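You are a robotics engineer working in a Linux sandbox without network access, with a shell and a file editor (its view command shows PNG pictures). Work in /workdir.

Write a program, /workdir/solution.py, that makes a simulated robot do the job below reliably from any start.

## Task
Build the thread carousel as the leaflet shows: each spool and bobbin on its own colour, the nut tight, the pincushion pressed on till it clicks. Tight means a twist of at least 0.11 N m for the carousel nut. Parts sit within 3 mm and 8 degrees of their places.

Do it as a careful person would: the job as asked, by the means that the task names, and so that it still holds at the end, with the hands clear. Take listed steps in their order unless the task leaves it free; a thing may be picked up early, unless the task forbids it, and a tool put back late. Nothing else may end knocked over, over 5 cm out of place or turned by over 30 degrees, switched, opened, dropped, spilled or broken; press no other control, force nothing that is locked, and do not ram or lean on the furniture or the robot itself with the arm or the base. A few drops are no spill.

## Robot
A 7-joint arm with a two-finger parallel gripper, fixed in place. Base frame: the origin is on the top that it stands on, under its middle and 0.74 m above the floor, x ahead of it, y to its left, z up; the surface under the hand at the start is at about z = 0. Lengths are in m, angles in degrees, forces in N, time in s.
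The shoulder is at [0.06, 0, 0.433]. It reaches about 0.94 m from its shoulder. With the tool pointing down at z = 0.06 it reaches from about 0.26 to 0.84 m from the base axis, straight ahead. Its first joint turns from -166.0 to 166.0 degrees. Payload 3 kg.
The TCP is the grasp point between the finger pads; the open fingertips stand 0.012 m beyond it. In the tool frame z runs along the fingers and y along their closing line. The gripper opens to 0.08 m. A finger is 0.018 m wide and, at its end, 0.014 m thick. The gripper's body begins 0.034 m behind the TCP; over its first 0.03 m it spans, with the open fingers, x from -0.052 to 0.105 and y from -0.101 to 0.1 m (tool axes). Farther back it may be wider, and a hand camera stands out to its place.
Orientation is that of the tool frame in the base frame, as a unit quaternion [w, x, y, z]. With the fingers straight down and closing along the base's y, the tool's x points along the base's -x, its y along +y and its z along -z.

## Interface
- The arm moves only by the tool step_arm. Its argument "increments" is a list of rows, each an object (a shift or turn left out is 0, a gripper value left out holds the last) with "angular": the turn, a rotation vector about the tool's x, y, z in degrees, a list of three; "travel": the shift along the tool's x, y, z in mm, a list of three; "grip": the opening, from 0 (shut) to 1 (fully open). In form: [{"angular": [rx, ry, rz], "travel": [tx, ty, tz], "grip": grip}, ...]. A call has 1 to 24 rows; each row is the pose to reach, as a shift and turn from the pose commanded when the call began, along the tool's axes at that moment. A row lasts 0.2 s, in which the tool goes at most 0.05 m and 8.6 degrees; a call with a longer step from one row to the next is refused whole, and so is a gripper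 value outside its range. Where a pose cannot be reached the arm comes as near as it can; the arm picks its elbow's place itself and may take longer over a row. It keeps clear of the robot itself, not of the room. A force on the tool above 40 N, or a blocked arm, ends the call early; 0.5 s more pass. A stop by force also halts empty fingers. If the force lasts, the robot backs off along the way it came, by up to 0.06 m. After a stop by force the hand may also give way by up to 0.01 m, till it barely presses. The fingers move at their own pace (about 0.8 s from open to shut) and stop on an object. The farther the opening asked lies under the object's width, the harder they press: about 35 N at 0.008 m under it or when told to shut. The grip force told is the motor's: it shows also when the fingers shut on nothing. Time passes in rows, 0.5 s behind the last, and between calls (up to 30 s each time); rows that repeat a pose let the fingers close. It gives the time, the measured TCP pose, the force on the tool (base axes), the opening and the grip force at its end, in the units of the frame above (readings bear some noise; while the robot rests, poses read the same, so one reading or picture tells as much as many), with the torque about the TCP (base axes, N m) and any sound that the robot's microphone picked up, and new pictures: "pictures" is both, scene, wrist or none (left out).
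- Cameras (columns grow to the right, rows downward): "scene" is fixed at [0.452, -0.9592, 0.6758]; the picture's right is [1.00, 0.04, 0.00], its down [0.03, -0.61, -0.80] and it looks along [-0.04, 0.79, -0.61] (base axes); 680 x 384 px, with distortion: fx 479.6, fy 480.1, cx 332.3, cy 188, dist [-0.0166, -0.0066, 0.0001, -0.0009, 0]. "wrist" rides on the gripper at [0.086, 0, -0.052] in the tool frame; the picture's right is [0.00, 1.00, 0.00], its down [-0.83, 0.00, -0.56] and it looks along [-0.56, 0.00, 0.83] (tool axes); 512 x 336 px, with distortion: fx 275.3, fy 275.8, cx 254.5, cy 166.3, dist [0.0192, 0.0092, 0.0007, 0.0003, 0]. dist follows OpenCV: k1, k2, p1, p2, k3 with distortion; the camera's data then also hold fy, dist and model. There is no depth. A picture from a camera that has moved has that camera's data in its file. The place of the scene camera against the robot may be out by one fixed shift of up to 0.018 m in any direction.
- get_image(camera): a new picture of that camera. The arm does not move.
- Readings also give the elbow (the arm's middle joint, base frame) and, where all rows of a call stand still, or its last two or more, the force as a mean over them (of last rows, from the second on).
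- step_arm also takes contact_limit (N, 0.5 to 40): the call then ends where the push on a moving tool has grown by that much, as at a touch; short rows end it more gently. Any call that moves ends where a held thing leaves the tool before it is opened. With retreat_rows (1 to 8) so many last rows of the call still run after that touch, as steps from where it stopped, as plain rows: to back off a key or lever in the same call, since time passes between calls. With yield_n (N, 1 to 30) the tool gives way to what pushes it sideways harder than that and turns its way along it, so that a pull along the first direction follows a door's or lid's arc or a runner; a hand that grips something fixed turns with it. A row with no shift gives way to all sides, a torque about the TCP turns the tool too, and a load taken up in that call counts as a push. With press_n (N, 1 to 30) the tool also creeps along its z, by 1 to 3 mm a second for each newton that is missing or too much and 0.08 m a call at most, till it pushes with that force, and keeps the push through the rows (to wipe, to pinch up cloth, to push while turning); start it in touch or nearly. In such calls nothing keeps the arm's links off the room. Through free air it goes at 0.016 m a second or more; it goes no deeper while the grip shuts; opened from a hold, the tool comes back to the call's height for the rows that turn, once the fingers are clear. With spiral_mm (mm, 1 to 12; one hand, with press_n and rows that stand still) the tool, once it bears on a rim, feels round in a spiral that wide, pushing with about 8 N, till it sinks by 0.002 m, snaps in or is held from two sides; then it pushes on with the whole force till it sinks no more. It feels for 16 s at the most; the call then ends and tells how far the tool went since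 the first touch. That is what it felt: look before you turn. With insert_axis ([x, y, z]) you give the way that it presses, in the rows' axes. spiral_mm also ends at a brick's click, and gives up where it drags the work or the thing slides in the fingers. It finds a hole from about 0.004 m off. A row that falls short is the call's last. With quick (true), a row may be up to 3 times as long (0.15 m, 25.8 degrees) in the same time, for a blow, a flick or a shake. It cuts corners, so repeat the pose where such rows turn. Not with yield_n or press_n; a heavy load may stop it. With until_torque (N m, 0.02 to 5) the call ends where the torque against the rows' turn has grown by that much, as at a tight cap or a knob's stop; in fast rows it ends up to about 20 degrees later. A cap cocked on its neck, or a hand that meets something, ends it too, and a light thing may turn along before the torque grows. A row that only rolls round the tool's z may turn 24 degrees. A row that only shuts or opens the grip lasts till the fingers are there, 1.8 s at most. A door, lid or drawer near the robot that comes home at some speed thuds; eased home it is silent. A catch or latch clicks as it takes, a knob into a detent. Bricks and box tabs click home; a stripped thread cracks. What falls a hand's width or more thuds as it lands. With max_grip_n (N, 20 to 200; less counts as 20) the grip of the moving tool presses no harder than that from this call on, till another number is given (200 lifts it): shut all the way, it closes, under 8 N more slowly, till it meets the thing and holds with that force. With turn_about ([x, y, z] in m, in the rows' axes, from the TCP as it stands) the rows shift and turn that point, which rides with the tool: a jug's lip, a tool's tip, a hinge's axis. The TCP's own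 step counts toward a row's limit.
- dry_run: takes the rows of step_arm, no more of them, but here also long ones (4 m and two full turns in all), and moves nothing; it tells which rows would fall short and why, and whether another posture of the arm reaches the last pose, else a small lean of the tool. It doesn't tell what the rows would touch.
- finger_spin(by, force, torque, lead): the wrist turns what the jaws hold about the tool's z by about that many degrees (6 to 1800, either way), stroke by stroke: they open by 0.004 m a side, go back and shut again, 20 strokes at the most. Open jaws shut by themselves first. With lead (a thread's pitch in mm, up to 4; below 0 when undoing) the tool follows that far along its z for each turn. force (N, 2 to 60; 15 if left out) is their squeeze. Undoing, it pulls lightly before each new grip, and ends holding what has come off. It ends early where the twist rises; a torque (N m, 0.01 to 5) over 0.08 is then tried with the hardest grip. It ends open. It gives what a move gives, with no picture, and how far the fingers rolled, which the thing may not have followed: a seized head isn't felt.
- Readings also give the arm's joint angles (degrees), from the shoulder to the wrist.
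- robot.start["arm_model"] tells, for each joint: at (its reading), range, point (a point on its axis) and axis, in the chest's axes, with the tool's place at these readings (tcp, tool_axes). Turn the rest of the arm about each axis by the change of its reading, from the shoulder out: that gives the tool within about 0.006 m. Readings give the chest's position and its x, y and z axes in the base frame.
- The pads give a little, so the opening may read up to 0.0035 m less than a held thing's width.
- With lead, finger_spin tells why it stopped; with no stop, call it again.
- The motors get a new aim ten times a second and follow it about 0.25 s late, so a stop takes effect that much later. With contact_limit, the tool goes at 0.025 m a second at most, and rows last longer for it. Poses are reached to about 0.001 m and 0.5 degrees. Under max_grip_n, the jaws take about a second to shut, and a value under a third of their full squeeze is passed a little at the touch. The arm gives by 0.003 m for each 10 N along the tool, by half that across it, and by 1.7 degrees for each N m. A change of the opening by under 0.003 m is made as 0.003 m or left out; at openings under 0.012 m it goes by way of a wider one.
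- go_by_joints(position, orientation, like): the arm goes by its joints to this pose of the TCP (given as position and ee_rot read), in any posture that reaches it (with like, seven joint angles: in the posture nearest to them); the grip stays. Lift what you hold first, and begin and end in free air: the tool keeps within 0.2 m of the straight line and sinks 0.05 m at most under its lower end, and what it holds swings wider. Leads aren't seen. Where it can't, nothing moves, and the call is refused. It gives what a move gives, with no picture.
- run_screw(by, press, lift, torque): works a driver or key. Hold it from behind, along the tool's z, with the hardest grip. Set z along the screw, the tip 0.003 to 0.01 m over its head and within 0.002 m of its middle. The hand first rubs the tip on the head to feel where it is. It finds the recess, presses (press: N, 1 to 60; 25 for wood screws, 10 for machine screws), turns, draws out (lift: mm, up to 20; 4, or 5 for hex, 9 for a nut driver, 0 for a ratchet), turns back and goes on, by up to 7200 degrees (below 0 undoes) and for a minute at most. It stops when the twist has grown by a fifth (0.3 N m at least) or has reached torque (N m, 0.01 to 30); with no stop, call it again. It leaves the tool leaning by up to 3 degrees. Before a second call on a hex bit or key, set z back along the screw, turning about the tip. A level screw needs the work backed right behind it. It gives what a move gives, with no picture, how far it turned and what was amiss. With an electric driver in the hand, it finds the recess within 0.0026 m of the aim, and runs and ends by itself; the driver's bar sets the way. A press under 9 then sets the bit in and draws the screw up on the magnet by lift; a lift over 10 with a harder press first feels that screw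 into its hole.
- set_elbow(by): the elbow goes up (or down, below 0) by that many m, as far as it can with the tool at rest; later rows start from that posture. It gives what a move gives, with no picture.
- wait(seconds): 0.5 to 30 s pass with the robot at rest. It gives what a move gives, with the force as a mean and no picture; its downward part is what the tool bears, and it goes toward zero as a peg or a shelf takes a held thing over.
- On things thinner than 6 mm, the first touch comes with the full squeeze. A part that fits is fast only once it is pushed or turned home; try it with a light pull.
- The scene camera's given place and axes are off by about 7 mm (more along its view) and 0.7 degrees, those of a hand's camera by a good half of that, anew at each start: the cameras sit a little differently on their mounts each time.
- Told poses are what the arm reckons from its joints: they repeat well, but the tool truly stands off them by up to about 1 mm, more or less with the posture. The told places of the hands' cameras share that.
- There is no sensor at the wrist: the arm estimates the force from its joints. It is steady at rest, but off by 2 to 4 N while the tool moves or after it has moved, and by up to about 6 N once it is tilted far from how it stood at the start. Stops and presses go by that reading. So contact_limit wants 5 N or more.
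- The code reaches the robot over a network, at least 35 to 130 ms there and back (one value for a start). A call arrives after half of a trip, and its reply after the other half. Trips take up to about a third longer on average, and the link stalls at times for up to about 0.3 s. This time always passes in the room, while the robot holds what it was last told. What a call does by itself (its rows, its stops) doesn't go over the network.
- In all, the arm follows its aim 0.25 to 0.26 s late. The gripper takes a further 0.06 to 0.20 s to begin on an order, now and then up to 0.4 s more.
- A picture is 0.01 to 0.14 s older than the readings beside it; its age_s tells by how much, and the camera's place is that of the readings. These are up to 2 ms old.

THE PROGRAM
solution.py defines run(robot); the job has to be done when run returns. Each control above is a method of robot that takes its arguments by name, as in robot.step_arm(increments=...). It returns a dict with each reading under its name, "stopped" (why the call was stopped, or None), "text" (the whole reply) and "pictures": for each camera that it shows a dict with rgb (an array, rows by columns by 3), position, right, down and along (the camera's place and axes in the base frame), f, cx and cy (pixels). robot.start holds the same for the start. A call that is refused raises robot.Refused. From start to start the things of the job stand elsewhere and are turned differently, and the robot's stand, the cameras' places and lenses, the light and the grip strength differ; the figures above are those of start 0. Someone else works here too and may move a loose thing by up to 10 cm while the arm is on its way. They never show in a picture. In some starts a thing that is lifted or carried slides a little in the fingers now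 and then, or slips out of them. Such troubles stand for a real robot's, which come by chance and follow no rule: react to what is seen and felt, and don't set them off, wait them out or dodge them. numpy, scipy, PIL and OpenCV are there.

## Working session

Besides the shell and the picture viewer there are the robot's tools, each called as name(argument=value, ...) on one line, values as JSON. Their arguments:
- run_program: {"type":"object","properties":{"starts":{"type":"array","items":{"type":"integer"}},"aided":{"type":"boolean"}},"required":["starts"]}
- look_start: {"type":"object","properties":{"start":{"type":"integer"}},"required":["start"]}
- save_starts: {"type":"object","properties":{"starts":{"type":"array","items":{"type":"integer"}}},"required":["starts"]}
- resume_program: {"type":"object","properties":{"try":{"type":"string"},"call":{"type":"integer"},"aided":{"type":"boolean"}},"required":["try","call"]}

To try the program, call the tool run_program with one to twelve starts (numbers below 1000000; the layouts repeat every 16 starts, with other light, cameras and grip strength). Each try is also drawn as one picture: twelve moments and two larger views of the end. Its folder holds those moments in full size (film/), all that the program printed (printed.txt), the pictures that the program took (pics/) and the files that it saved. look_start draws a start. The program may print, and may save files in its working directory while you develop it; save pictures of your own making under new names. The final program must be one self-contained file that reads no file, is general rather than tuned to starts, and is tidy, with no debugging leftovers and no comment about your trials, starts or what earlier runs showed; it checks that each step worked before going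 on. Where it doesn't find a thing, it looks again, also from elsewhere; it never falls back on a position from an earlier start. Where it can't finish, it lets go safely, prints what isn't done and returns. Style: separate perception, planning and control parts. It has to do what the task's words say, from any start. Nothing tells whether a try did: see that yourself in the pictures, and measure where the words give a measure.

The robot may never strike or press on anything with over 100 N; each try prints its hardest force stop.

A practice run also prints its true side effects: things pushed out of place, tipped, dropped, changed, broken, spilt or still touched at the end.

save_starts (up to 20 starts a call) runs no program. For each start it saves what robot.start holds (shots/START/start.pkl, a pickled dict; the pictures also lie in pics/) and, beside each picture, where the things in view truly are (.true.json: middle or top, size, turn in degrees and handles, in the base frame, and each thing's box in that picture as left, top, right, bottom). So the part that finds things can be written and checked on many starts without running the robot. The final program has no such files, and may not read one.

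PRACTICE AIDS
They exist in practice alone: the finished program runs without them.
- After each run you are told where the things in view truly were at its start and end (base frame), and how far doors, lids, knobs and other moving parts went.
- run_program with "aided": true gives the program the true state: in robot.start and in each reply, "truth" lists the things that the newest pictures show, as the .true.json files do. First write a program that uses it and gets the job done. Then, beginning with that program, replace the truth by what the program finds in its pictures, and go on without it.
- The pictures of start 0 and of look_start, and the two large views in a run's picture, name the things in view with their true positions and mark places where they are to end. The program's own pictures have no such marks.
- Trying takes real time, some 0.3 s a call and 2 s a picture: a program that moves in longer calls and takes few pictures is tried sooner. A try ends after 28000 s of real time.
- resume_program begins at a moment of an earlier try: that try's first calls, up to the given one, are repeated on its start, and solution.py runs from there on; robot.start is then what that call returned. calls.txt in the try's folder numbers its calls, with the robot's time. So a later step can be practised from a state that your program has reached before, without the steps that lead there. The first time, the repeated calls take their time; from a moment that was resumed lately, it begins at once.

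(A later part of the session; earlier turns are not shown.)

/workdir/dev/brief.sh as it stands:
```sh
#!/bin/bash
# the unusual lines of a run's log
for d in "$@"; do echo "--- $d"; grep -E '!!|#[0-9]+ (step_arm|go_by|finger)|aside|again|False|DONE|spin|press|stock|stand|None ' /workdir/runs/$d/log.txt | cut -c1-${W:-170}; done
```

View /workdir/runs/053_start7002/film.png

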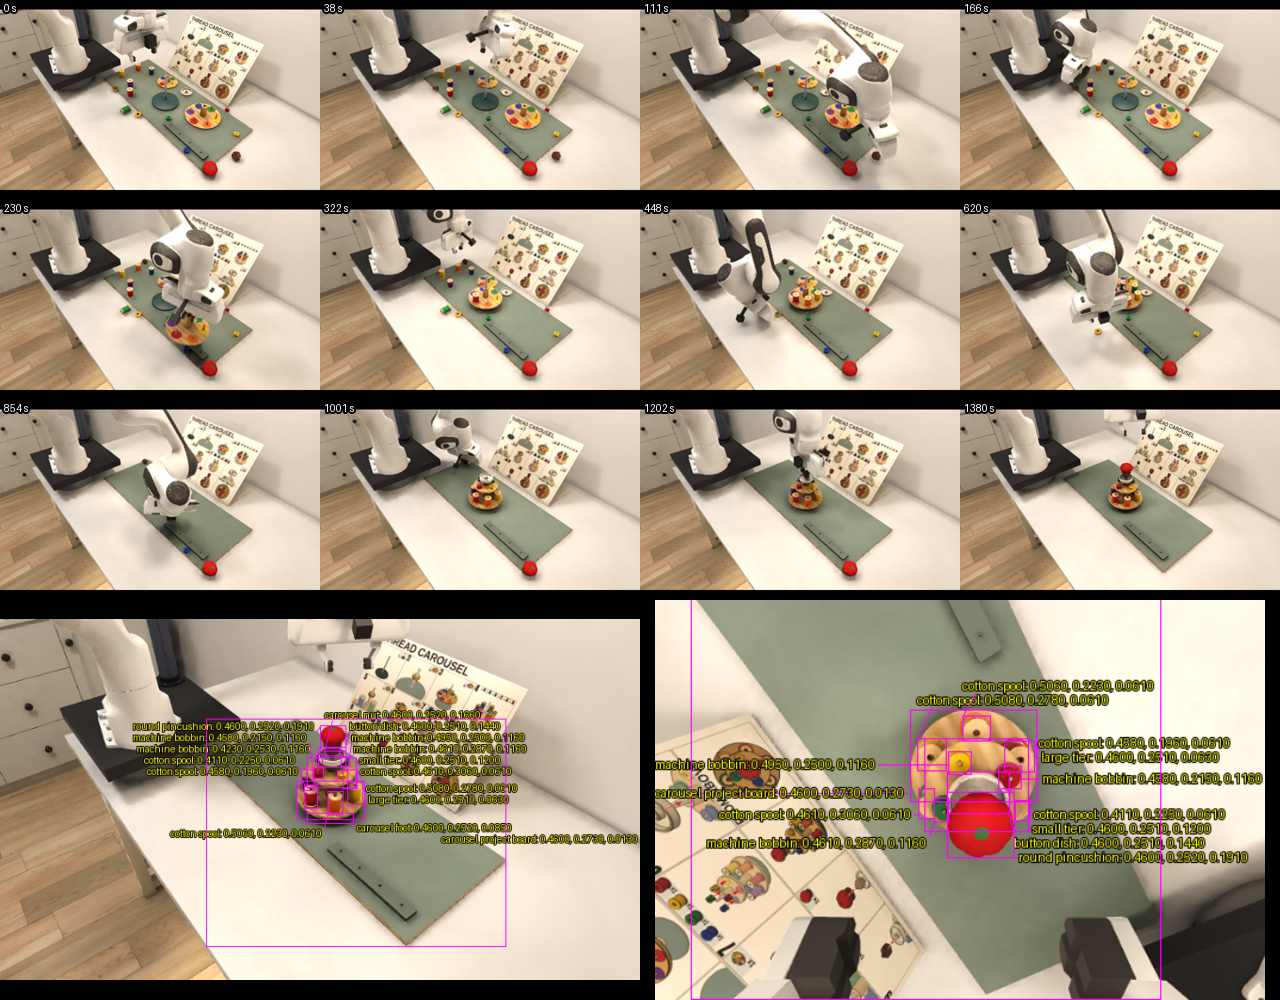

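run_program(starts=[7012,7013,7014,7015,7019,7021,7023,7035,7037,7039,7048,7051])

```text
start 7012: the program ran to its end; ended at 1359 s after 591 calls; force stops 0; side effects: none; picture: runs/054_start7012/film.png
truly, at the start (base frame, m): carousel foot middle [0.434, -0.284, 0.085], turned -46.0 degrees; bearing ring middle [0.193, -0.107, 0.012], turned -69.0 degrees; bearing ring middle [0.202, -0.238, 0.01], turned 134.0 degrees; large tier middle [0.598, -0.362, 0.039], turned -46.0 degrees; cotton spool middle [0.405, -0.407, 0.029], turned -22.0 degrees; cotton spool middle [0.364, -0.352, 0.029], turned -23.0 degrees; cotton spool middle [0.149, -0.173, 0.029], turned -103.0 degrees; cotton spool middle [0.265, -0.186, 0.029], turned 34.0 degrees; cotton spool middle [0.357, 0.019, 0.029], turned 133.0 degrees; cotton spool middle [0.418, -0.038, 0.029], turned -136.0 degrees; small tier middle [0.437, -0.135, 0.026], turned -46.0 degrees; machine bobbin middle [0.557, -0.466, 0.014], turned -50.0 degrees; machine bobbin middle [0.353, -0.2, 0.014], turned -152.0 degrees; machine bobbin middle [0.324, -0.377, 0.006], turned -92.0 degrees; machine bobbin middle [0.62, -0.605, 0.006], turned 138.0 degrees; button dish middle [0.284, -0.325, 0.012], turned 152.0 degrees
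truly, at the end (base frame, m): carousel foot middle [0.434, -0.284, 0.085], turned -46.0 degrees; large tier middle [0.434, -0.284, 0.063], turned -46.0 degrees; cotton spool middle [0.474, -0.246, 0.061], turned -59.0 degrees; cotton spool middle [0.395, -0.322, 0.061], turned 173.0 degrees; cotton spool middle [0.381, -0.269, 0.061], turned 150.0 degrees; cotton spool middle [0.487, -0.299, 0.061], turned 88.0 degrees; cotton spool middle [0.421, -0.231, 0.061], turned -168.0 degrees; cotton spool middle [0.447, -0.337, 0.061], turned 178.0 degrees; small tier middle [0.434, -0.284, 0.12], turned -46.0 degrees; machine bobbin middle [0.408, -0.257, 0.116], turned -169.0 degrees; machine bobbin middle [0.407, -0.309, 0.116], turned -26.0 degrees; machine bobbin middle [0.459, -0.258, 0.116], turned 92.0 degrees; machine bobbin middle [0.459, -0.309, 0.116], turned -28.0 degrees; button dish middle [0.434, -0.284, 0.144], turned 72.0 degrees; carousel nut middle [0.434, -0.284, 0.166], turned 35.0 degrees; round pincushion middle [0.434, -0.284, 0.191], turned 127.0 degrees

start 7013: the program ran to its end; ended at 1274 s after 554 calls; force stops 0; side effects: none; picture: runs/054_start7013/film.png
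truly, at the start (base frame, m): carousel foot middle [0.51, 0.203, 0.085], turned 0.0 degrees; bearing ring middle [0.222, 0.075, 0.012], turned -105.0 degrees; bearing ring middle [0.558, 0.083, 0.012], turned -170.0 degrees; large tier middle [0.68, 0.268, 0.039], turned 0.0 degrees; cotton spool middle [0.327, 0.201, 0.029], turned -2.0 degrees; cotton spool middle [0.23, 0.194, 0.029], turned -123.0 degrees; cotton spool middle [0.493, 0.05, 0.014], turned 0.0 degrees; cotton spool middle [0.364, 0.039, 0.014], turned 7.0 degrees; cotton spool middle [0.289, 0.295, 0.029], turned 70.0 degrees; cotton spool middle [0.216, 0.27, 0.029], turned 63.0 degrees; small tier middle [0.405, 0.308, 0.026], turned 0.0 degrees; machine bobbin middle [0.404, 0.081, 0.014], turned -67.0 degrees; machine bobbin middle [0.881, 0.116, 0.006], turned -46.0 degrees; machine bobbin middle [0.769, 0.094, 0.019], turned -77.0 degrees; machine bobbin middle [0.651, 0.092, 0.018], turned 124.0 degrees; button dish middle [0.525, 0.323, 0.014], turned 0.0 degrees
truly, at the end (base frame, m): large tier middle [0.51, 0.203, 0.063], turned -3.0 degrees; cotton spool middle [0.514, 0.258, 0.061], turned -124.0 degrees; cotton spool middle [0.507, 0.149, 0.061], turned 176.0 degrees; cotton spool middle [0.461, 0.178, 0.061], turned -179.0 degrees; cotton spool middle [0.56, 0.228, 0.061], turned -69.0 degrees; cotton spool middle [0.464, 0.233, 0.061], turned 107.0 degrees; cotton spool middle [0.557, 0.173, 0.061], turned 10.0 degrees; small tier middle [0.51, 0.203, 0.12], turned -2.0 degrees; machine bobbin middle [0.473, 0.205, 0.116], turned -160.0 degrees; machine bobbin middle [0.508, 0.167, 0.116], turned 52.0 degrees; machine bobbin middle [0.511, 0.239, 0.116], turned -60.0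 degrees; machine bobbin middle [0.546, 0.202, 0.116], turned 38.0 degrees; button dish middle [0.51, 0.203, 0.144], turned -23.0 degrees; carousel nut middle [0.51, 0.203, 0.166], turned -113.0 degrees; round pincushion middle [0.51, 0.203, 0.191], turned -177.0 degrees; carousel project board middle [0.51, 0.223, 0.013], turned 0.0 degrees

start 7014: the program ran to its end; ended at 1360 s after 598 calls; force stops 0; side effects: none; picture: runs/054_start7014/film.png
truly, at the start (base frame, m): carousel foot middle [0.46, 0.253, 0.085], turned 0.0 degrees; bearing ring middle [0.255, 0.115, 0.009], turned 72.0 degrees; bearing ring middle [0.34, 0.218, 0.012], turned 0.0 degrees; large tier middle [0.63, 0.318, 0.039], turned 0.0 degrees; cotton spool middle [0.369, 0.084, 0.014], turned -3.0 degrees; cotton spool middle [0.243, 0.247, 0.029], turned -96.0 degrees; cotton spool middle [0.276, 0.199, 0.029], turned -91.0 degrees; cotton spool middle [0.181, 0.22, 0.029], turned 29.0 degrees; cotton spool middle [0.127, 0.328, 0.029], turned -90.0 degrees; cotton spool middle [0.242, 0.346, 0.029], turned 177.0 degrees; small tier middle [0.355, 0.358, 0.026], turned 0.0 degrees; machine bobbin middle [0.734, 0.208, 0.014], turned 93.0 degrees; machine bobbin middle [0.8, 0.168, 0.014], turned 6.0 degrees; machine bobbin middle [0.482, 0.134, 0.014], turned 23.0 degrees; machine bobbin middle [0.827, 0.308, 0.01], turned 85.0 degrees; button dish middle [0.475, 0.373, 0.014], turned 0.0 degrees
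truly, at the end (base frame, m): carousel foot middle [0.46, 0.253, 0.085], turned -1.0 degrees; large tier middle [0.46, 0.253, 0.063], turned -2.0 degrees; cotton spool middle [0.462, 0.308, 0.061], turned 88.0 degrees; cotton spool middle [0.459, 0.198, 0.061], turned 53.0 degrees; cotton spool middle [0.412, 0.228, 0.061], turned 47.0 degrees; cotton spool middle [0.509, 0.279, 0.061], turned 57.0 degrees; cotton spool middle [0.414, 0.282, 0.061], turned 178.0 degrees; cotton spool middle [0.507, 0.224, 0.061], turned -65.0 degrees; small tier middle [0.46, 0.253, 0.12], turned -2.0 degrees; machine bobbin middle [0.423, 0.254, 0.116], turned 28.0 degrees; machine bobbin middle [0.459, 0.218, 0.116], turned -35.0 degrees; machine bobbin middle [0.461, 0.29, 0.116], turned -177.0 degrees; machine bobbin middle [0.496, 0.252, 0.116], turned 31.0 degrees; button dish middle [0.46, 0.253, 0.144], turned -82.0 degrees; carousel nut middle [0.46, 0.253, 0.166], turned -60.0 degrees; round pincushion middle [0.46, 0.253, 0.191], turned 94.0 degrees

start 7015: the program ran to its end; ended at 1221 s after 534 calls; force stops 0; side effects: none; picture: runs/054_start7015/film.png
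truly, at the start (base frame, m): carousel foot middle [0.46, 0.253, 0.085], turned 0.0 degrees; bearing ring middle [0.595, 0.11, 0.008], turned 34.0 degrees; bearing ring middle [0.386, 0.11, 0.008], turned 0.0 degrees; large tier middle [0.63, 0.318, 0.039], turned 0.0 degrees; cotton spool middle [0.271, 0.223, 0.029], turned -1.0 degrees; cotton spool middle [0.166, 0.209, 0.029], turned -150.0 degrees; cotton spool middle [0.201, 0.125, 0.029], turned 154.0 degrees; cotton spool middle [0.331, 0.133, 0.029], turned 126.0 degrees; cotton spool middle [0.16, 0.358, 0.029], turned 102.0 degrees; cotton spool middle [0.26, 0.317, 0.029], turned -63.0 degrees; small tier middle [0.355, 0.358, 0.026], turned 0.0 degrees; machine bobbin middle [0.489, 0.147, 0.014], turned 96.0 degrees; machine bobbin middle [0.606, 0.139, 0.018], turned -177.0 degrees; machine bobbin middle [0.577, 0.429, 0.011], turned 136.0 degrees; machine bobbin middle [0.799, 0.182, 0.014], turned -141.0 degrees; button dish middle [0.506, 0.366, 0.014], turned -107.0 degrees
truly, at the end (base frame, m): carousel foot middle [0.46, 0.253, 0.085], turned 0.0 degrees; large tier middle [0.46, 0.253, 0.063], turned 0.0 degrees; cotton spool middle [0.46, 0.308, 0.061], turned 89.0 degrees; cotton spool middle [0.46, 0.198, 0.061], turned 160.0 degrees; cotton spool middle [0.413, 0.226, 0.061], turned -96.0 degrees; cotton spool middle [0.508, 0.28, 0.061], turned 157.0 degrees; cotton spool middle [0.413, 0.281, 0.061], turned 103.0 degrees; cotton spool middle [0.508, 0.226, 0.061], turned 127.0 degrees; small tier middle [0.46, 0.254, 0.12], turned -1.0 degrees; machine bobbin middle [0.459, 0.218, 0.116], turned 53.0 degrees; machine bobbin middle [0.461, 0.29, 0.116], turned -81.0 degrees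; machine bobbin middle [0.496, 0.253, 0.116], turned 48.0 degrees; button dish middle [0.46, 0.254, 0.144], turned -117.0 degrees; carousel nut middle [0.46, 0.253, 0.166], turned -156.0 degrees; round pincushion middle [0.46, 0.253, 0.191], turned -30.0 degrees; carousel project board middle [0.46, 0.273, 0.013], turned 0.0 degrees

start 7019: the program ran to its end; ended at 1360 s after 609 calls; force stops 0; side effects: none; picture: runs/054_start7019/film.png
truly, at the start (base frame, m): carousel foot middle [0.1, 0.309, 0.083], turned -83.0 degrees; bearing ring middle [0.244, 0.352, 0.012], turned -117.0 degrees; bearing ring middle [0.238, 0.503, 0.012], turned 175.0 degrees; large tier middle [0.318, 0.17, 0.039], turned -90.0 degrees; cotton spool middle [0.197, 0.559, 0.029], turned -134.0 degrees; cotton spool middle [0.258, 0.453, 0.029], turned 167.0 degrees; cotton spool middle [0.109, 0.441, 0.021], turned -107.0 degrees; cotton spool middle [0.09, 0.513, 0.014], turned -83.0 degrees; cotton spool middle [0.388, 0.641, 0.029], turned 16.0 degrees; cotton spool middle [0.305, 0.64, 0.029], turned 176.0 degrees; small tier middle [0.358, 0.445, 0.026], turned -90.0 degrees; machine bobbin middle [0.433, 0.166, 0.01], turned 62.0 degrees; machine bobbin middle [0.44, 0.059, 0.01], turned 96.0 degrees; machine bobbin middle [0.234, 0.068, 0.014], turned 96.0 degrees; machine bobbin middle [0.259, 0.315, 0.014], turned -82.0 degrees; button dish middle [0.373, 0.325, 0.014], turned -90.0 degrees
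truly, at the end (base frame, m): carousel foot middle [0.196, 0.383, 0.085], turned -161.0 degrees; large tier middle [0.196, 0.383, 0.062], turned -90.0 degrees; cotton spool middle [0.251, 0.382, 0.06], turned -104.0 degrees; cotton spool middle [0.141, 0.382, 0.06], turned 147.0 degrees; cotton spool middle [0.168, 0.43, 0.06], turned 63.0 degrees; cotton spool middle [0.224, 0.335, 0.06], turned -14.0 degrees; cotton spool middle [0.223, 0.431, 0.06], turned -53.0 degrees; cotton spool middle [0.169, 0.334, 0.06], turned -84.0 degrees; small tier middle [0.196, 0.383, 0.119], turned -90.0 degrees; machine bobbin middle [0.196, 0.419, 0.115], turned -31.0 degrees; machine bobbin middle [0.16, 0.383, 0.115], turned 14.0 degrees; machine bobbin middle [0.232, 0.382, 0.115], turned 88.0 degrees; machine bobbin middle [0.196, 0.347, 0.115], turned -93.0 degrees; button dish middle [0.196, 0.383, 0.143], turned -160.0 degrees; carousel nut middle [0.196, 0.383, 0.166], turned 141.0 degrees; round pincushion middle [0.196, 0.383, 0.19], turned -131.0 degrees

start 7021: the program ran to its end; ended at 1361 s after 612 calls; force stops 0; side effects: none; picture: runs/054_start7021/film.png
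truly, at the start (base frame, m): carousel foot middle [0.51, 0.203, 0.085], turned 0.0 degrees; bearing ring middle [0.338, 0.084, 0.012], turned -164.0 degrees; bearing ring middle [0.497, 0.088, 0.012], turned -66.0 degrees; large tier middle [0.68, 0.268, 0.039], turned 0.0 degrees; cotton spool middle [0.437, 0.058, 0.021], turned -105.0 degrees; cotton spool middle [0.222, 0.11, 0.029], turned -103.0 degrees; cotton spool middle [0.573, 0.103, 0.029], turned -44.0 degrees; cotton spool middle [0.396, 0.169, 0.029], turned 111.0 degrees; cotton spool middle [0.325, 0.259, 0.029], turned 0.0 degrees; cotton spool middle [0.237, 0.307, 0.029], turned -122.0 degrees; small tier middle [0.405, 0.308, 0.026], turned 0.0 degrees; machine bobbin middle [0.673, 0.39, 0.01], turned -174.0 degrees; machine bobbin middle [0.769, 0.06, 0.006], turned -147.0 degrees; machine bobbin middle [0.565, 0.349, 0.014], turned -147.0 degrees; machine bobbin middle [0.73, 0.089, 0.014], turned -13.0 degrees; button dish middle [0.525, 0.323, 0.014], turned 0.0 degrees
truly, at the end (base frame, m): carousel foot middle [0.51, 0.203, 0.085], turned 0.0 degrees; large tier middle [0.51, 0.203, 0.063], turned 1.0 degrees; cotton spool middle [0.508, 0.258, 0.061], turned -171.0 degrees; cotton spool middle [0.511, 0.148, 0.061], turned -172.0 degrees; cotton spool middle [0.462, 0.174, 0.061], turned -163.0 degrees; cotton spool middle [0.557, 0.231, 0.061], turned 133.0 degrees; cotton spool middle [0.462, 0.229, 0.061], turned 1.0 degrees; cotton spool middle [0.558, 0.176, 0.061], turned 39.0 degrees; small tier middle [0.51, 0.203, 0.12], turned 0.0 degrees; machine bobbin middle [0.474, 0.203, 0.116], turned -60.0 degrees; machine bobbin middle [0.51, 0.167, 0.116], turned 63.0 degrees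; machine bobbin middle [0.51, 0.239, 0.116], turned -95.0 degrees; machine bobbin middle [0.546, 0.203, 0.116], turned 96.0 degrees; button dish middle [0.51, 0.203, 0.144], turned -99.0 degrees; carousel nut middle [0.51, 0.203, 0.166], turned 39.0 degrees; round pincushion middle [0.51, 0.203, 0.191], turned 89.0 degrees

start 7023: the program ran to its end; ended at 1421 s after 633 calls; force stops 0; side effects: none; picture: runs/054_start7023/film.png
truly, at the start (base frame, m): carousel foot middle [0.452, 0.156, 0.085], turned 88.0 degrees; bearing ring middle [0.309, 0.2, 0.012], turned -99.0 degrees; bearing ring middle [0.553, 0.199, 0.012], turned 126.0 degrees; large tier middle [0.63, 0.318, 0.039], turned 0.0 degrees; cotton spool middle [0.267, 0.086, 0.014], turned -1.0 degrees; cotton spool middle [0.253, 0.182, 0.029], turned 55.0 degrees; cotton spool middle [0.25, 0.248, 0.029], turned -60.0 degrees; cotton spool middle [0.217, 0.409, 0.029], turned 118.0 degrees; cotton spool middle [0.133, 0.353, 0.029], turned -73.0 degrees; small tier middle [0.355, 0.358, 0.026], turned 0.0 degrees; machine bobbin middle [0.516, 0.324, 0.014], turned 48.0 degrees; machine bobbin middle [0.804, 0.283, 0.014], turned -145.0 degrees; machine bobbin middle [0.686, 0.196, 0.014], turned -120.0 degrees; machine bobbin middle [0.743, 0.297, 0.014], turned 31.0 degrees; button dish middle [0.475, 0.373, 0.014], turned 0.0 degrees; carousel nut middle [0.502, 0.436, 0.016], turned -17.0 degrees
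truly, at the end (base frame, m): large tier middle [0.429, 0.253, 0.062], turned 1.0 degrees; cotton spool middle [0.428, 0.308, 0.06], turned -29.0 degrees; cotton spool middle [0.43, 0.198, 0.06], turned -105.0 degrees; cotton spool middle [0.382, 0.224, 0.06], turned -143.0 degrees; cotton spool middle [0.477, 0.281, 0.06], turned -3.0 degrees; cotton spool middle [0.478, 0.226, 0.06], turned 21.0 degrees; small tier middle [0.43, 0.253, 0.119], turned 1.0 degrees; machine bobbin middle [0.431, 0.217, 0.115], turned -74.0 degrees; machine bobbin middle [0.429, 0.289, 0.115], turned -139.0 degrees; machine bobbin middle [0.466, 0.253, 0.115], turned 161.0 degrees; button dish middle [0.43, 0.253, 0.143], turned -9.0 degrees; carousel nut middle [0.43, 0.253, 0.166], turned -69.0 degrees; round pincushion middle [0.43, 0.253, 0.19], turned 161.0 degrees; carousel project board middle [0.46, 0.273, 0.012], turned 0.0 degrees; leaflet middle [0.38, 0.579, 0.133], turned -1.0 degrees

start 7035: the program ran to its end; ended at 1387 s after 604 calls; force stops 0; side effects: none; picture: runs/054_start7035/film.png
truly, at the start (base frame, m): carousel foot middle [0.1, 0.309, 0.083], turned -83.0 degrees; bearing ring middle [0.244, 0.352, 0.012], turned -117.0 degrees; bearing ring middle [0.238, 0.503, 0.012], turned 175.0 degrees; large tier middle [0.318, 0.17, 0.039], turned -90.0 degrees; cotton spool middle [0.197, 0.559, 0.029], turned -134.0 degrees; cotton spool middle [0.258, 0.453, 0.029], turned 167.0 degrees; cotton spool middle [0.109, 0.441, 0.021], turned -107.0 degrees; cotton spool middle [0.09, 0.513, 0.014], turned -83.0 degrees; cotton spool middle [0.388, 0.641, 0.029], turned 16.0 degrees; cotton spool middle [0.305, 0.64, 0.029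], turned 176.0 degrees; small tier middle [0.358, 0.445, 0.026], turned -90.0 degrees; machine bobbin middle [0.433, 0.166, 0.01], turned 62.0 degrees; machine bobbin middle [0.44, 0.059, 0.01], turned 96.0 degrees; machine bobbin middle [0.234, 0.068, 0.014], turned 96.0 degrees; machine bobbin middle [0.259, 0.315, 0.014], turned -82.0 degrees; button dish middle [0.373, 0.325, 0.014], turned -90.0 degrees
truly, at the end (base frame, m): carousel foot middle [0.192, 0.38, 0.085], turned -167.0 degrees; large tier middle [0.192, 0.381, 0.062], turned -90.0 degrees; cotton spool middle [0.247, 0.38, 0.06], turned 6.0 degrees; cotton spool middle [0.137, 0.381, 0.06], turned 136.0 degrees; cotton spool middle [0.164, 0.428, 0.06], turned 10.0 degrees; cotton spool middle [0.22, 0.333, 0.06], turned -15.0 degrees; cotton spool middle [0.22, 0.428, 0.06], turned 26.0 degrees; cotton spool middle [0.164, 0.333, 0.06], turned 5.0 degrees; small tier middle [0.192, 0.38, 0.119], turned -90.0 degrees; machine bobbin middle [0.193, 0.416, 0.115], turned -21.0 degrees; machine bobbin middle [0.156, 0.38, 0.115], turned 120.0 degrees; machine bobbin middle [0.228, 0.38, 0.115], turned 82.0 degrees; machine bobbin middle [0.192, 0.344, 0.115], turned -103.0 degrees; button dish middle [0.192, 0.38, 0.143], turned 30.0 degrees; carousel nut middle [0.192, 0.38, 0.166], turned 150.0 degrees; round pincushion middle [0.192, 0.38, 0.19], turned -140.0 degrees

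start 7037: the program ran to its end; ended at 1359 s after 606 calls; force stops 0; side effects: none; picture: runs/054_start7037/film.png
truly, at the start (base frame, m): carousel foot middle [0.51, 0.203, 0.085], turned 0.0 degrees; bearing ring middle [0.338, 0.084, 0.012], turned -164.0 degrees; bearing ring middle [0.497, 0.088, 0.012], turned -66.0 degrees; large tier middle [0.68, 0.268, 0.039], turned 0.0 degrees; cotton spool middle [0.437, 0.058, 0.021], turned -105.0 degrees; cotton spool middle [0.222, 0.11, 0.029], turned -103.0 degrees; cotton spool middle [0.573, 0.103, 0.029], turned -43.0 degrees; cotton spool middle [0.396, 0.169, 0.029], turned 111.0 degrees; cotton spool middle [0.325, 0.259, 0.029], turned 0.0 degrees; cotton spool middle [0.237, 0.307, 0.029], turned -122.0 degrees; small tier middle [0.405, 0.308, 0.026], turned 0.0 degrees; machine bobbin middle [0.673, 0.39, 0.01], turned -174.0 degrees; machine bobbin middle [0.769, 0.06, 0.006], turned -147.0 degrees; machine bobbin middle [0.565, 0.349, 0.014], turned -147.0 degrees; machine bobbin middle [0.73, 0.089, 0.014], turned -13.0 degrees; button dish middle [0.525, 0.323, 0.014], turned 0.0 degrees
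truly, at the end (base frame, m): carousel foot middle [0.51, 0.203, 0.085], turned 0.0 degrees; large tier middle [0.51, 0.203, 0.063], turned -1.0 degrees; cotton spool middle [0.512, 0.257, 0.061], turned 92.0 degrees; cotton spool middle [0.509, 0.148, 0.061], turned -175.0 degrees; cotton spool middle [0.462, 0.177, 0.061], turned -165.0 degrees; cotton spool middle [0.559, 0.229, 0.061], turned -169.0 degrees; cotton spool middle [0.464, 0.231, 0.061], turned -151.0 degrees; cotton spool middle [0.557, 0.174, 0.061], turned -93.0 degrees; small tier middle [0.51, 0.203, 0.12], turned -4.0 degrees; machine bobbin middle [0.475, 0.205, 0.116], turned -63.0 degrees; machine bobbin middle [0.508, 0.167, 0.116], turned -151.0 degrees; machine bobbin middle [0.513, 0.238, 0.116], turned -170.0 degrees; machine bobbin middle [0.547, 0.201, 0.116], turned 64.0 degrees; button dish middle [0.511, 0.203, 0.144], turned -102.0 degrees; carousel nut middle [0.51, 0.203, 0.166], turned -6.0 degrees; round pincushion middle [0.51, 0.203, 0.191], turned 44.0 degrees

start 7039: the program ran to its end; ended at 1477 s after 650 calls; force stops 0; side effects: none; picture: runs/054_start7039/film.png
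truly, at the start (base frame, m): carousel foot middle [0.452, 0.156, 0.085], turned 88.0 degrees; bearing ring middle [0.309, 0.2, 0.012], turned -99.0 degrees; bearing ring middle [0.553, 0.199, 0.012], turned 126.0 degrees; large tier middle [0.63, 0.318, 0.039], turned 0.0 degrees; cotton spool middle [0.267, 0.086, 0.014], turned -1.0 degrees; cotton spool middle [0.202, 0.104, 0.024], turned 92.0 degrees; cotton spool middle [0.253, 0.182, 0.029], turned 55.0 degrees; cotton spool middle [0.25, 0.248, 0.029], turned -60.0 degrees; cotton spool middle [0.217, 0.409, 0.029], turned 118.0 degrees; cotton spool middle [0.133, 0.353, 0.029], turned -73.0 degrees; small tier middle [0.355, 0.358, 0.026], turned 0.0 degrees; machine bobbin middle [0.516, 0.324, 0.014], turned 48.0 degrees; machine bobbin middle [0.804, 0.283, 0.014], turned -145.0 degrees; machine bobbin middle [0.686, 0.196, 0.014], turned -120.0 degrees; machine bobbin middle [0.743, 0.297, 0.014], turned 31.0 degrees; button dish middle [0.475, 0.373, 0.014], turned 0.0 degrees
truly, at the end (base frame, m): carousel foot middle [0.441, 0.234, 0.085], turned 176.0 degrees; large tier middle [0.441, 0.234, 0.062], turned -1.0 degrees; cotton spool middle [0.442, 0.288, 0.06], turned 60.0 degrees; cotton spool middle [0.44, 0.179, 0.06], turned 46.0 degrees; cotton spool middle [0.392, 0.207, 0.06], turned -135.0 degrees; cotton spool middle [0.489, 0.26, 0.06], turned -61.0 degrees; cotton spool middle [0.394, 0.262, 0.06], turned 45.0 degrees; cotton spool middle [0.488, 0.205, 0.06], turned -65.0 degrees; small tier middle [0.441, 0.234, 0.119], turned -1.0 degrees; machine bobbin middle [0.406, 0.234, 0.115], turned -155.0 degrees; machine bobbin middle [0.441, 0.198, 0.115], turned -76.0 degrees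; machine bobbin middle [0.442, 0.27, 0.115], turned -141.0 degrees; machine bobbin middle [0.477, 0.233, 0.115], turned 118.0 degrees; button dish middle [0.441, 0.234, 0.143], turned -91.0 degrees; carousel nut middle [0.441, 0.234, 0.166], turned -69.0 degrees; round pincushion middle [0.441, 0.234, 0.19], turned 150.0 degrees

start 7048: the program ran to its end; ended at 1459 s after 644 calls; force stops 0; side effects: none; picture: runs/054_start7048/film.png
truly, at the start (base frame, m): carousel foot middle [0.525, 0.252, 0.085], turned -1.0 degrees; bearing ring middle [0.243, 0.185, 0.012], turned 5.0 degrees; bearing ring middle [0.516, 0.132, 0.012], turned 136.0 degrees; large tier middle [0.696, 0.315, 0.039], turned -1.0 degrees; cotton spool middle [0.585, 0.082, 0.014], turned -6.0 degrees; cotton spool middle [0.289, 0.099, 0.014], turned 179.0 degrees; cotton spool middle [0.328, 0.235, 0.029], turned -102.0 degrees; cotton spool middle [0.417, 0.226, 0.029], turned -179.0 degrees; cotton spool middle [0.328, 0.35, 0.029], turned 149.0 degrees; cotton spool middle [0.23, 0.312, 0.029], turned -74.0 degrees; small tier middle [0.422, 0.359, 0.026], turned -1.0 degrees; machine bobbin middle [0.825, 0.196, 0.014], turned 179.0 degrees; machine bobbin middle [0.652, 0.204, 0.014], turned -151.0 degrees; machine bobbin middle [0.885, 0.157, 0.006], turned 16.0 degrees; machine bobbin middle [0.702, 0.11, 0.01], turned -157.0 degrees; button dish middle [0.525, 0.401, 0.014], turned -73.0 degrees
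truly, at the end (base frame, m): carousel foot middle [0.526, 0.252, 0.085], turned -1.0 degrees; large tier middle [0.526, 0.252, 0.063], turned -2.0 degrees; cotton spool middle [0.528, 0.306, 0.061], turned 48.0 degrees; cotton spool middle [0.524, 0.196, 0.061], turned -127.0 degrees; cotton spool middle [0.477, 0.225, 0.061], turned 115.0 degrees; cotton spool middle [0.574, 0.277, 0.061], turned -161.0 degrees; cotton spool middle [0.479, 0.28, 0.061], turned -93.0 degrees; cotton spool middle [0.572, 0.223, 0.061], turned -136.0 degrees; small tier middle [0.526, 0.252, 0.12], turned -1.0 degrees; machine bobbin middle [0.491, 0.252, 0.116], turned 140.0 degrees; machine bobbin middle [0.525, 0.216, 0.116], turned -141.0 degrees; machine bobbin middle [0.527, 0.288, 0.116], turned -152.0 degrees; machine bobbin middle [0.562, 0.251, 0.116], turned -74.0 degrees; button dish middle [0.526, 0.252, 0.144], turned -135.0 degrees; carousel nut middle [0.526, 0.252, 0.166], turned 37.0 degrees; round pincushion middle [0.526, 0.252, 0.191], turned -57.0 degrees

start 7051: the program ran to its end; ended at 1416 s after 628 calls; force stops 0; side effects: none; picture: runs/054_start7051/film.png
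truly, at the start (base frame, m): carousel foot middle [0.1, 0.309, 0.083], turned -83.0 degrees; bearing ring middle [0.244, 0.352, 0.012], turned -117.0 degrees; bearing ring middle [0.238, 0.503, 0.012], turned 175.0 degrees; large tier middle [0.318, 0.17, 0.039], turned -90.0 degrees; cotton spool middle [0.197, 0.559, 0.029], turned -134.0 degrees; cotton spool middle [0.258, 0.453, 0.029], turned 167.0 degrees; cotton spool middle [0.109, 0.441, 0.021], turned -107.0 degrees; cotton spool middle [0.09, 0.513, 0.014], turned -83.0 degrees; cotton spool middle [0.388, 0.641, 0.029], turned 16.0 degrees; cotton spool middle [0.305, 0.64, 0.029], turned 176.0 degrees; small tier middle [0.358, 0.445, 0.026], turned -90.0 degrees; machine bobbin middle [0.433, 0.166, 0.01], turned 62.0 degrees; machine bobbin middle [0.44, 0.059, 0.01], turned 96.0 degrees; machine bobbin middle [0.234, 0.068, 0.014], turned 96.0 degrees; machine bobbin middle [0.259, 0.315, 0.014], turned -82.0 degrees; button dish middle [0.373, 0.325, 0.014], turned -90.0 degrees
truly, at the end (base frame, m): large tier middle [0.193, 0.375, 0.062], turned -92.0 degrees; cotton spool middle [0.248, 0.374, 0.06], turned -105.0 degrees; cotton spool middle [0.138, 0.377, 0.06], turned 127.0 degrees; cotton spool middle [0.167, 0.424, 0.06], turned 16.0 degrees; cotton spool middle [0.219, 0.327, 0.06], turned -22.0 degrees; cotton spool middle [0.222, 0.422, 0.06], turned -82.0 degrees; cotton spool middle [0.164, 0.328, 0.06], turned -85.0 degrees; small tier middle [0.193, 0.376, 0.119], turned -91.0 degrees; machine bobbin middle [0.193, 0.412, 0.115], turned -49.0 degrees; machine bobbin middle [0.157, 0.377, 0.115], turned 6.0 degrees; machine bobbin middle [0.229, 0.376, 0.115], turned 87.0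 degrees; machine bobbin middle [0.192, 0.34, 0.115], turned -107.0 degrees; button dish middle [0.193, 0.376, 0.143], turned -12.0 degrees; carousel nut middle [0.193, 0.376, 0.166], turned -90.0 degrees; round pincushion middle [0.193, 0.376, 0.19], turned -133.0 degrees; carousel project board middle [0.273, 0.34, 0.012], turned -90.0 degrees
```

```bash
cd /workdir; W=150 dev/brief.sh $(ls runs | grep ^054) | grep -vE ' spin | press|finger_spin|stock|stand|heard: (snap|thud)|confirm None|== aside' | uniq | cut -c1-150 | head -130; cat runs/054_*/printed.txt | head
```

```text
--- 054_start7012
 570  find again green bobbin #184
 576  found again green bobbin [ 324.2 -377.6    5.9]
 626    #223 step_arm stopped: stopped in row 6: the held thing left the tool; the commanded pose is now the measured one heard: None F [-0.2, -0.6, -
 626 !! blue spool: the blue spool slipped out of the fingers
 642    #239 go_by_joints stopped: the held thing left the tool; the commanded pose is now the measured one heard: None F [0.3, -1.4, -1.2] 
 643 !! blue spool: the blue spool slipped out of the fingers
1597 DONE #591 t 1359.1
--- 054_start7013
1534 DONE #553 t 1274.3
--- 054_start7014
 449 !! first ring: the first ring has moved
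 980 !! small tier: the small tier slipped out of the fingers
1699 DONE #598 t 1360.2
--- 054_start7015
1536 DONE #534 t 1221.1
--- 054_start7019
 902 !! red bobbin: go_by_joints was refused: it found no way there; nothing moved
1590 DONE #606 t 1360.1
--- 054_start7021
1628 DONE #612 t 1360.5
--- 054_start7023
 581    #184 go_by_joints stopped: the held thing left the tool; the commanded pose is now the measured one heard: None F [0.5, -0.6, -1.2] 
 582 !! orange spool: the orange spool slipped out of the fingers
 606    #202 go_by_joints stopped: the held thing left the tool; the commanded pose is now the measured one heard: None F [-0.3, 0.1, 0.2] 
 607 !! orange spool: the orange spool slipped out of the fingers
 671 !! yellow spool: the yellow spool has moved
1670 DONE #633 t 1421.1
--- 054_start7035
1170 !! blue bobbin: the hand met something on its way to the blue bobbin
1644 DONE #604 t 1386.5
--- 054_start7037
 209  find again second ring #35
 214  found again second ring [497.7  88.3  12. ]
1607 !! pincushion: the pincushion has moved
1653 DONE #606 t 1358.7
--- 054_start7039
 233    #41 step_arm stopped: stopped in row 6: the held thing left the tool; the commanded pose is now the measured one heard: None F [1.2, 1.0, 0.6]
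 233 !! foot: the foot slipped out of the fingers
 441  find again second ring #124
 447  found again second ring [553.3 200.2  12. ]
 479    #137 go_by_joints stopped: the held thing left the tool; the commanded pose is now the measured one heard: None F [-0.2, 0.5, 1.4] 
 480 !! large tier: the large tier slipped out of the fingers
 576    #183 go_by_joints stopped: the held thing left the tool; the commanded pose is now the measured one heard: None F [-0.4, -0.5, -0.3] 
 577 !! red spool: the red spool slipped out of the fingers
 792    #327 step_arm stopped: stopped in row 5: the held thing left the tool; the commanded pose is now the measured one heard: None F [0.9, 0.8, -0.
 792 !! blue spool: the blue spool slipped out of the fingers
1685 DONE #650 t 1477.4
--- 054_start7048
 744  find again red bobbin #113
 748  found again red bobbin [651.7 203.6  13.8]
 781    #126 go_by_joints stopped: the held thing left the tool; the commanded pose is now the measured one heard: None F [-0.5, -1.7, 0.9] 
 781 !! large tier: the large tier slipped out of the fingers
 833    #142 step_arm stopped: stopped in row 5: the held thing left the tool; the commanded pose is now the measured one heard: None F [-1.6, 1.7, 0.
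 833 !! large tier: the large tier slipped out of the fingers
1229    #353 step_arm stopped: stopped in row 5: the held thing left the tool; the commanded pose is now the measured one heard: None F [-1.5, 0.8, -1
1230 !! second ring: the second ring slipped out of the fingers
1431    #503 go_by_joints stopped: the held thing left the tool; the commanded pose is now the measured one heard: None F [-1.0, 1.8, -1.1] 
1432 !! blue bobbin: the blue bobbin slipped out of the fingers
1821 DONE #644 t 1458.7
--- 054_start7051
 703 !! blue spool: the blue spool has moved
 945 !! red bobbin: go_by_joints was refused: it found no way there; nothing moved
1683 DONE #625 t 1416.1
```

```bash
cd /workdir; echo; grep -B12 -A14 "go_by_joints was refused" runs/054_start7051/log.txt | cut -c1-230
```

```text
 889  lower (0, 0) end 0.0 got 0.7 rise 60.0 STOP #373
 889  let go at [192.  375.1 120.4] F [2.4, -1.6, 2.1] #373
 895  carrier True p0.54 e0.77 s1.1 yaw 178.9 err -
 896  seated True p0.89 e0.80 s5.3 off [-0.6 -0.3 -0.8] err - #379
 896 == red bobbin #379
 906  inspect red bobbin [439.4  60.5  10.2] tilt 90 err -
 916  pick psi 90  c2.3(y-175 p0 r0 o34)
 924  confirm [ 0.   0.2 -0. ] - #393
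 928  thread c1.1(y4 p90 r-0 o28) #397
 943    REFUSED after #402 from [89.0, 14.2, -2.7, 131.8, -34.6, 70.0, -51.4] [0.1819, 0.407, 0.2451] to [119.5  33.9 -11.1 137.8 -67.9  87.6 -10.5] [0.15  0.377 0.199]
 944    REFUSED after #403 from [101.1, 23.9, -3.8, 134.8, -52.2, 79.6, -30.3] [0.1656, 0.3751, 0.2083] to [119.5  33.9 -11.1 137.8 -67.9  87.6 -10.5] [0.15  0.377 0.199]
 945    REFUSED after #404 from [106.4, 28.8, -3.7, 136.2, -61.1, 85.0, -19.5] [0.1597, 0.3706, 0.1993] to [119.5  33.9 -11.1 137.8 -67.9  87.6 -10.5] [0.15  0.377 0.199]
 945 !! red bobbin: go_by_joints was refused: it found no way there; nothing moved
 958  in hand [-8.4 -0.1  7.1] told [ 0.  -0.4 -0.4] d [0. 0. 0.] psi 90.1 y -0.0 p0.87 e0.69 s2.6 o19.5 err - #410
 961  let go at [145.9 562.7  18.5] F [4.8, -0.5, 1.7] #411
 962 == red bobbin #413
 970  inspect red bobbin [149.2 564.7  13.8] tilt 0 err -
 978  pick psi 0  c0.3(y4 p0 r0 o34)
 983  confirm [-0.2  0.1 -0.1] - #421
 988  thread c0.7(y-7 p0 r-0 o28) #425
 995  in hand [-0.2 -0.1 11. ] told [-0.2  0.5 -0.5] d [0. 0. 0.] psi 0.0 y -0.0 p0.98 e0.67 s2.4 o19.2 err - #430
 996  carrier True p0.93 e0.88 s1.2 yaw 178.6 err -
1001  in hand [-0.2 -0.1 11. ] told [-0.   0.3 -0.6] d [0. 0. 0.] psi 0.0 y -0.0 p0.98 e0.69 s2.4 o19.2 err - #432
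1001  carrier True p0.75 e0.91 s0.8 yaw 178.6 err -
1005  lower (0, 0) end 0.0 got 0.3 rise 10.0  #433
1005  let go at [155.4 376.5 116.2] F [2.8, 0.7, 1.0] #433
1013  carrier True p0.90 e0.81 s4.8 yaw 178.9 err -
```

```bash
cd /workdir; grep -B6 -A10 "met something" runs/054_start7035/log.txt | cut -c1-200; grep -c REFUSED runs/05[34]_*/log.txt | grep -v ':0'; cat src/40_kin.py
```

```text
1151  carrier True p0.90 e0.81 s4.5 yaw 179.8 err -
1151  seated True p0.23 e0.70 s5.3 off [0.  0.2 0. ] err - #469
1151 == blue bobbin #469
1155  inspect blue bobbin [435.7 165.3   5.8] tilt 0 err -
1162  pick psi -10  c0.7(y-14 p-10 r0 o34)
1165  confirm [0.1 0.  0.1] - #478
1170 !! blue bobbin: the hand met something on its way to the blue bobbin
1170 == blue bobbin #480
1174  inspect blue bobbin [435.9 165.2   5.9] tilt 0 err -
1184  pick psi -10  c0.8(y2 p-10 r0 o34)
1188  confirm [0.2 0.1 0. ] - #490
1193  thread c1.0(y-106 p-10 r-0 o28) #494
1203  in hand [ 2.4 -0.  10.7] told [-0.   0.1 -0.2] d [0. 0. 0.] psi -10.3 y 0.0 p0.22 e0.52 s2.3 o19.8 err - #500
1204  carrier True p0.87 e0.86 s1.2 yaw -180.0 err -
1208  in hand [ 2.4 -0.  10.7] told [ 0.2 -0.2 -0.3] d [0. 0. 0.] psi -10.3 y 0.0 p0.27 e0.49 s2.3 o19.8 err - #502
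1209  carrier True p0.80 e0.88 s0.7 yaw -180.0 err -
1211  lower (0, 0) end 2.0 got 2.1 rise 10.0  #503
runs/053_start7003/log.txt:3
runs/053_start7010/log.txt:2
runs/053_start7011/log.txt:2
runs/054_start7013/log.txt:1
runs/054_start7019/log.txt:3
runs/054_start7051/log.txt:3

# =============================================================================
# Planning: the arm's joints
# =============================================================================

class Kinematics:
    """Forward and inverse kinematics of many postures at once, angles in radians."""

    STIFFNESS = np.array([0.3, 0.05, 1.0, 0.05, 0.4, 0.1, 0.03])
    LIMIT_MARGIN = np.radians([8, 3, 8, 4, 8, 5, 8])

    def __init__(self, start):
        model = start["arm_model"]
        chest = Pose(np.array(start["chest position"]), np.array(start["chest axes"]).T)
        self.zero = np.radians(model["at"])
        self.low, self.high = np.radians(model["range"]).T + np.outer([1, -1], self.LIMIT_MARGIN)
        self.points = chest.world(model["point"])
        self.axes = unit(model["axis"]) @ chest.R.T
        self.tool = chest @ Pose(np.array(model["tcp"]), np.array(model["tool_axes"]).T)
        self.spin = np.array([np.cross(np.eye(3), axis) for axis in self.axes])

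    def forward(self, q):
        """Joint points, joint axes, tool positions and tool axes for each row of q."""
        q = np.atleast_2d(q) - self.zero
        sin, cos = np.sin(q)[..., None, None], np.cos(q)[..., None, None]
        turns = np.eye(3) + sin * self.spin + (1 - cos) * (self.spin @ self.spin)
        R, t = np.tile(np.eye(3), (len(q), 1, 1)), np.zeros((len(q), 3))
        points, axes = np.empty((2, len(q), 7, 3))
        for j in range(7):
            points[:, j], axes[:, j] = R @ self.points[j] + t, R @ self.axes[j]
            R = R @ turns[:, j]
            t = points[:, j] - R @ self.points[j]
        return points, axes, R @ self.tool.p + t, R @ self.tool.R

    def converge(self, q, p, R, liked=None, steps=30):
        """Moves postures q to the tool poses; with liked, the spare freedom leans to that posture."""
        q = np.array(q)
        give = 1 / self.STIFFNESS if liked is not None else np.ones(7)
        for step in range(steps + 1):
            points, axes, at, frame = self.forward(q)
            miss = np.hstack([p - at, 0.3 * Rotation.from_matrix(
                R @ frame.transpose(0, 2, 1)).as_rotvec()])
            size = np.linalg.norm(miss, axis=1)
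            if step == steps or (liked is None and size.max() < 2e-4):
                break
            J = np.concatenate([cross(axes, at[:, None] - points), 0.3 * axes], 2).transpose(0, 2, 1)
            drift = np.zeros_like(q)
            if liked is not None and step < steps - 6:
                tight = np.maximum(self.low + 0.3 - q, 0) - np.maximum(q - self.high + 0.3, 0)
                drift = 0.3 * (liked - q) + 1.0 * tight * give
                drift /= np.maximum(1, np.abs(drift).max(1, keepdims=True) / 0.3)
            free = (J * (give * np.where((q <= self.low) | (q >= self.high), 0.02, 1))[:, None])
            damping = (1e-4 + 0.1 * size ** 2)[:, None, None] * np.eye(6)
            pull = np.linalg.solve(free @ J.transpose(0, 2, 1) + damping,
                                   miss[..., None] - J @ drift[..., None])
            change = drift + (free.transpose(0, 2, 1) @ pull)[..., 0]
            change /= np.maximum(1, np.abs(change).max(1, keepdims=True) / 0.5)
            q = np.clip(q + change, self.low, self.high)
        return q, size < 1e-3

    def solve(self, poses):
        """An elbow-up posture for each pose and its cost, which is infinite where none exists."""
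        p, R = as_arrays(poses)
        wrist = p - 0.2 * R[:, :, 2] - self.points[0]
        bearing = np.arctan2(wrist[:, 1], wrist[:, 0])
        roll = bearing - np.arctan2(-R[:, 0, 1], R[:, 1, 1])
        middle = (self.low[6] + self.high[6]) / 2
        liked = np.tile(np.radians([0.0, 30, 0, 115, 0, 35, 0]), (len(poses), 1))
        liked[:, 0] = bearing
        liked[:, 6] = (roll - middle + np.pi) % (2 * np.pi) - np.pi + middle
        q, reached = self.converge(liked, p, R, liked)
        tight = np.maximum(self.low + 0.25 - q, 0) + np.maximum(q - self.high + 0.25, 0)
        stretched = np.maximum(np.radians(45) - q[:, 3], 0)
        cost = (0.5 * (q - liked) ** 2 @ self.STIFFNESS + 16 * (tight ** 2).sum(1)
                + 5 * stretched ** 2)
        return q, np.where(reached, cost, np.inf)

    def follow(self, q, poses):
        """The postures along a path of tool poses, or None where the arm cannot follow it."""
        postures = []
        for pose in poses:
            found, reached = self.converge(q[None], pose.p[None], pose.R[None], steps=12)
            if not reached[0]:
                return None
            q = found[0]
            postures.append(q)
        return np.array(postures)

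    def links(self, q):
        """Balls (x, y, z, radius) that cover the forearm and the wrist in each posture."""
        points, axes, at, frame = self.forward(q)
        elbow, wrist, along, side = points[:, 3], points[:, 4], axes[:, 4], axes[:, 5]
        balls = [(elbow, 0.09)] + [(wrist - back * along, 0.066) for back in (0.07, 0.14, 0.21, 0.28)]
        balls += [(wrist - back * along + offset * side, 0.05)
                  for back in (0.07, 0.14) for offset in (-0.06, 0.06)]
        balls += [(wrist + offset * side, 0.062) for offset in (-0.06, 0, 0.06)]
        balls += [(at - back * frame[:, :, 2], 0.052) for back in (0.14, 0.18, 0.22, 0.26)]
        return np.stack([np.column_stack([c, np.full(len(c), r)]) for c, r in balls], 1)
```

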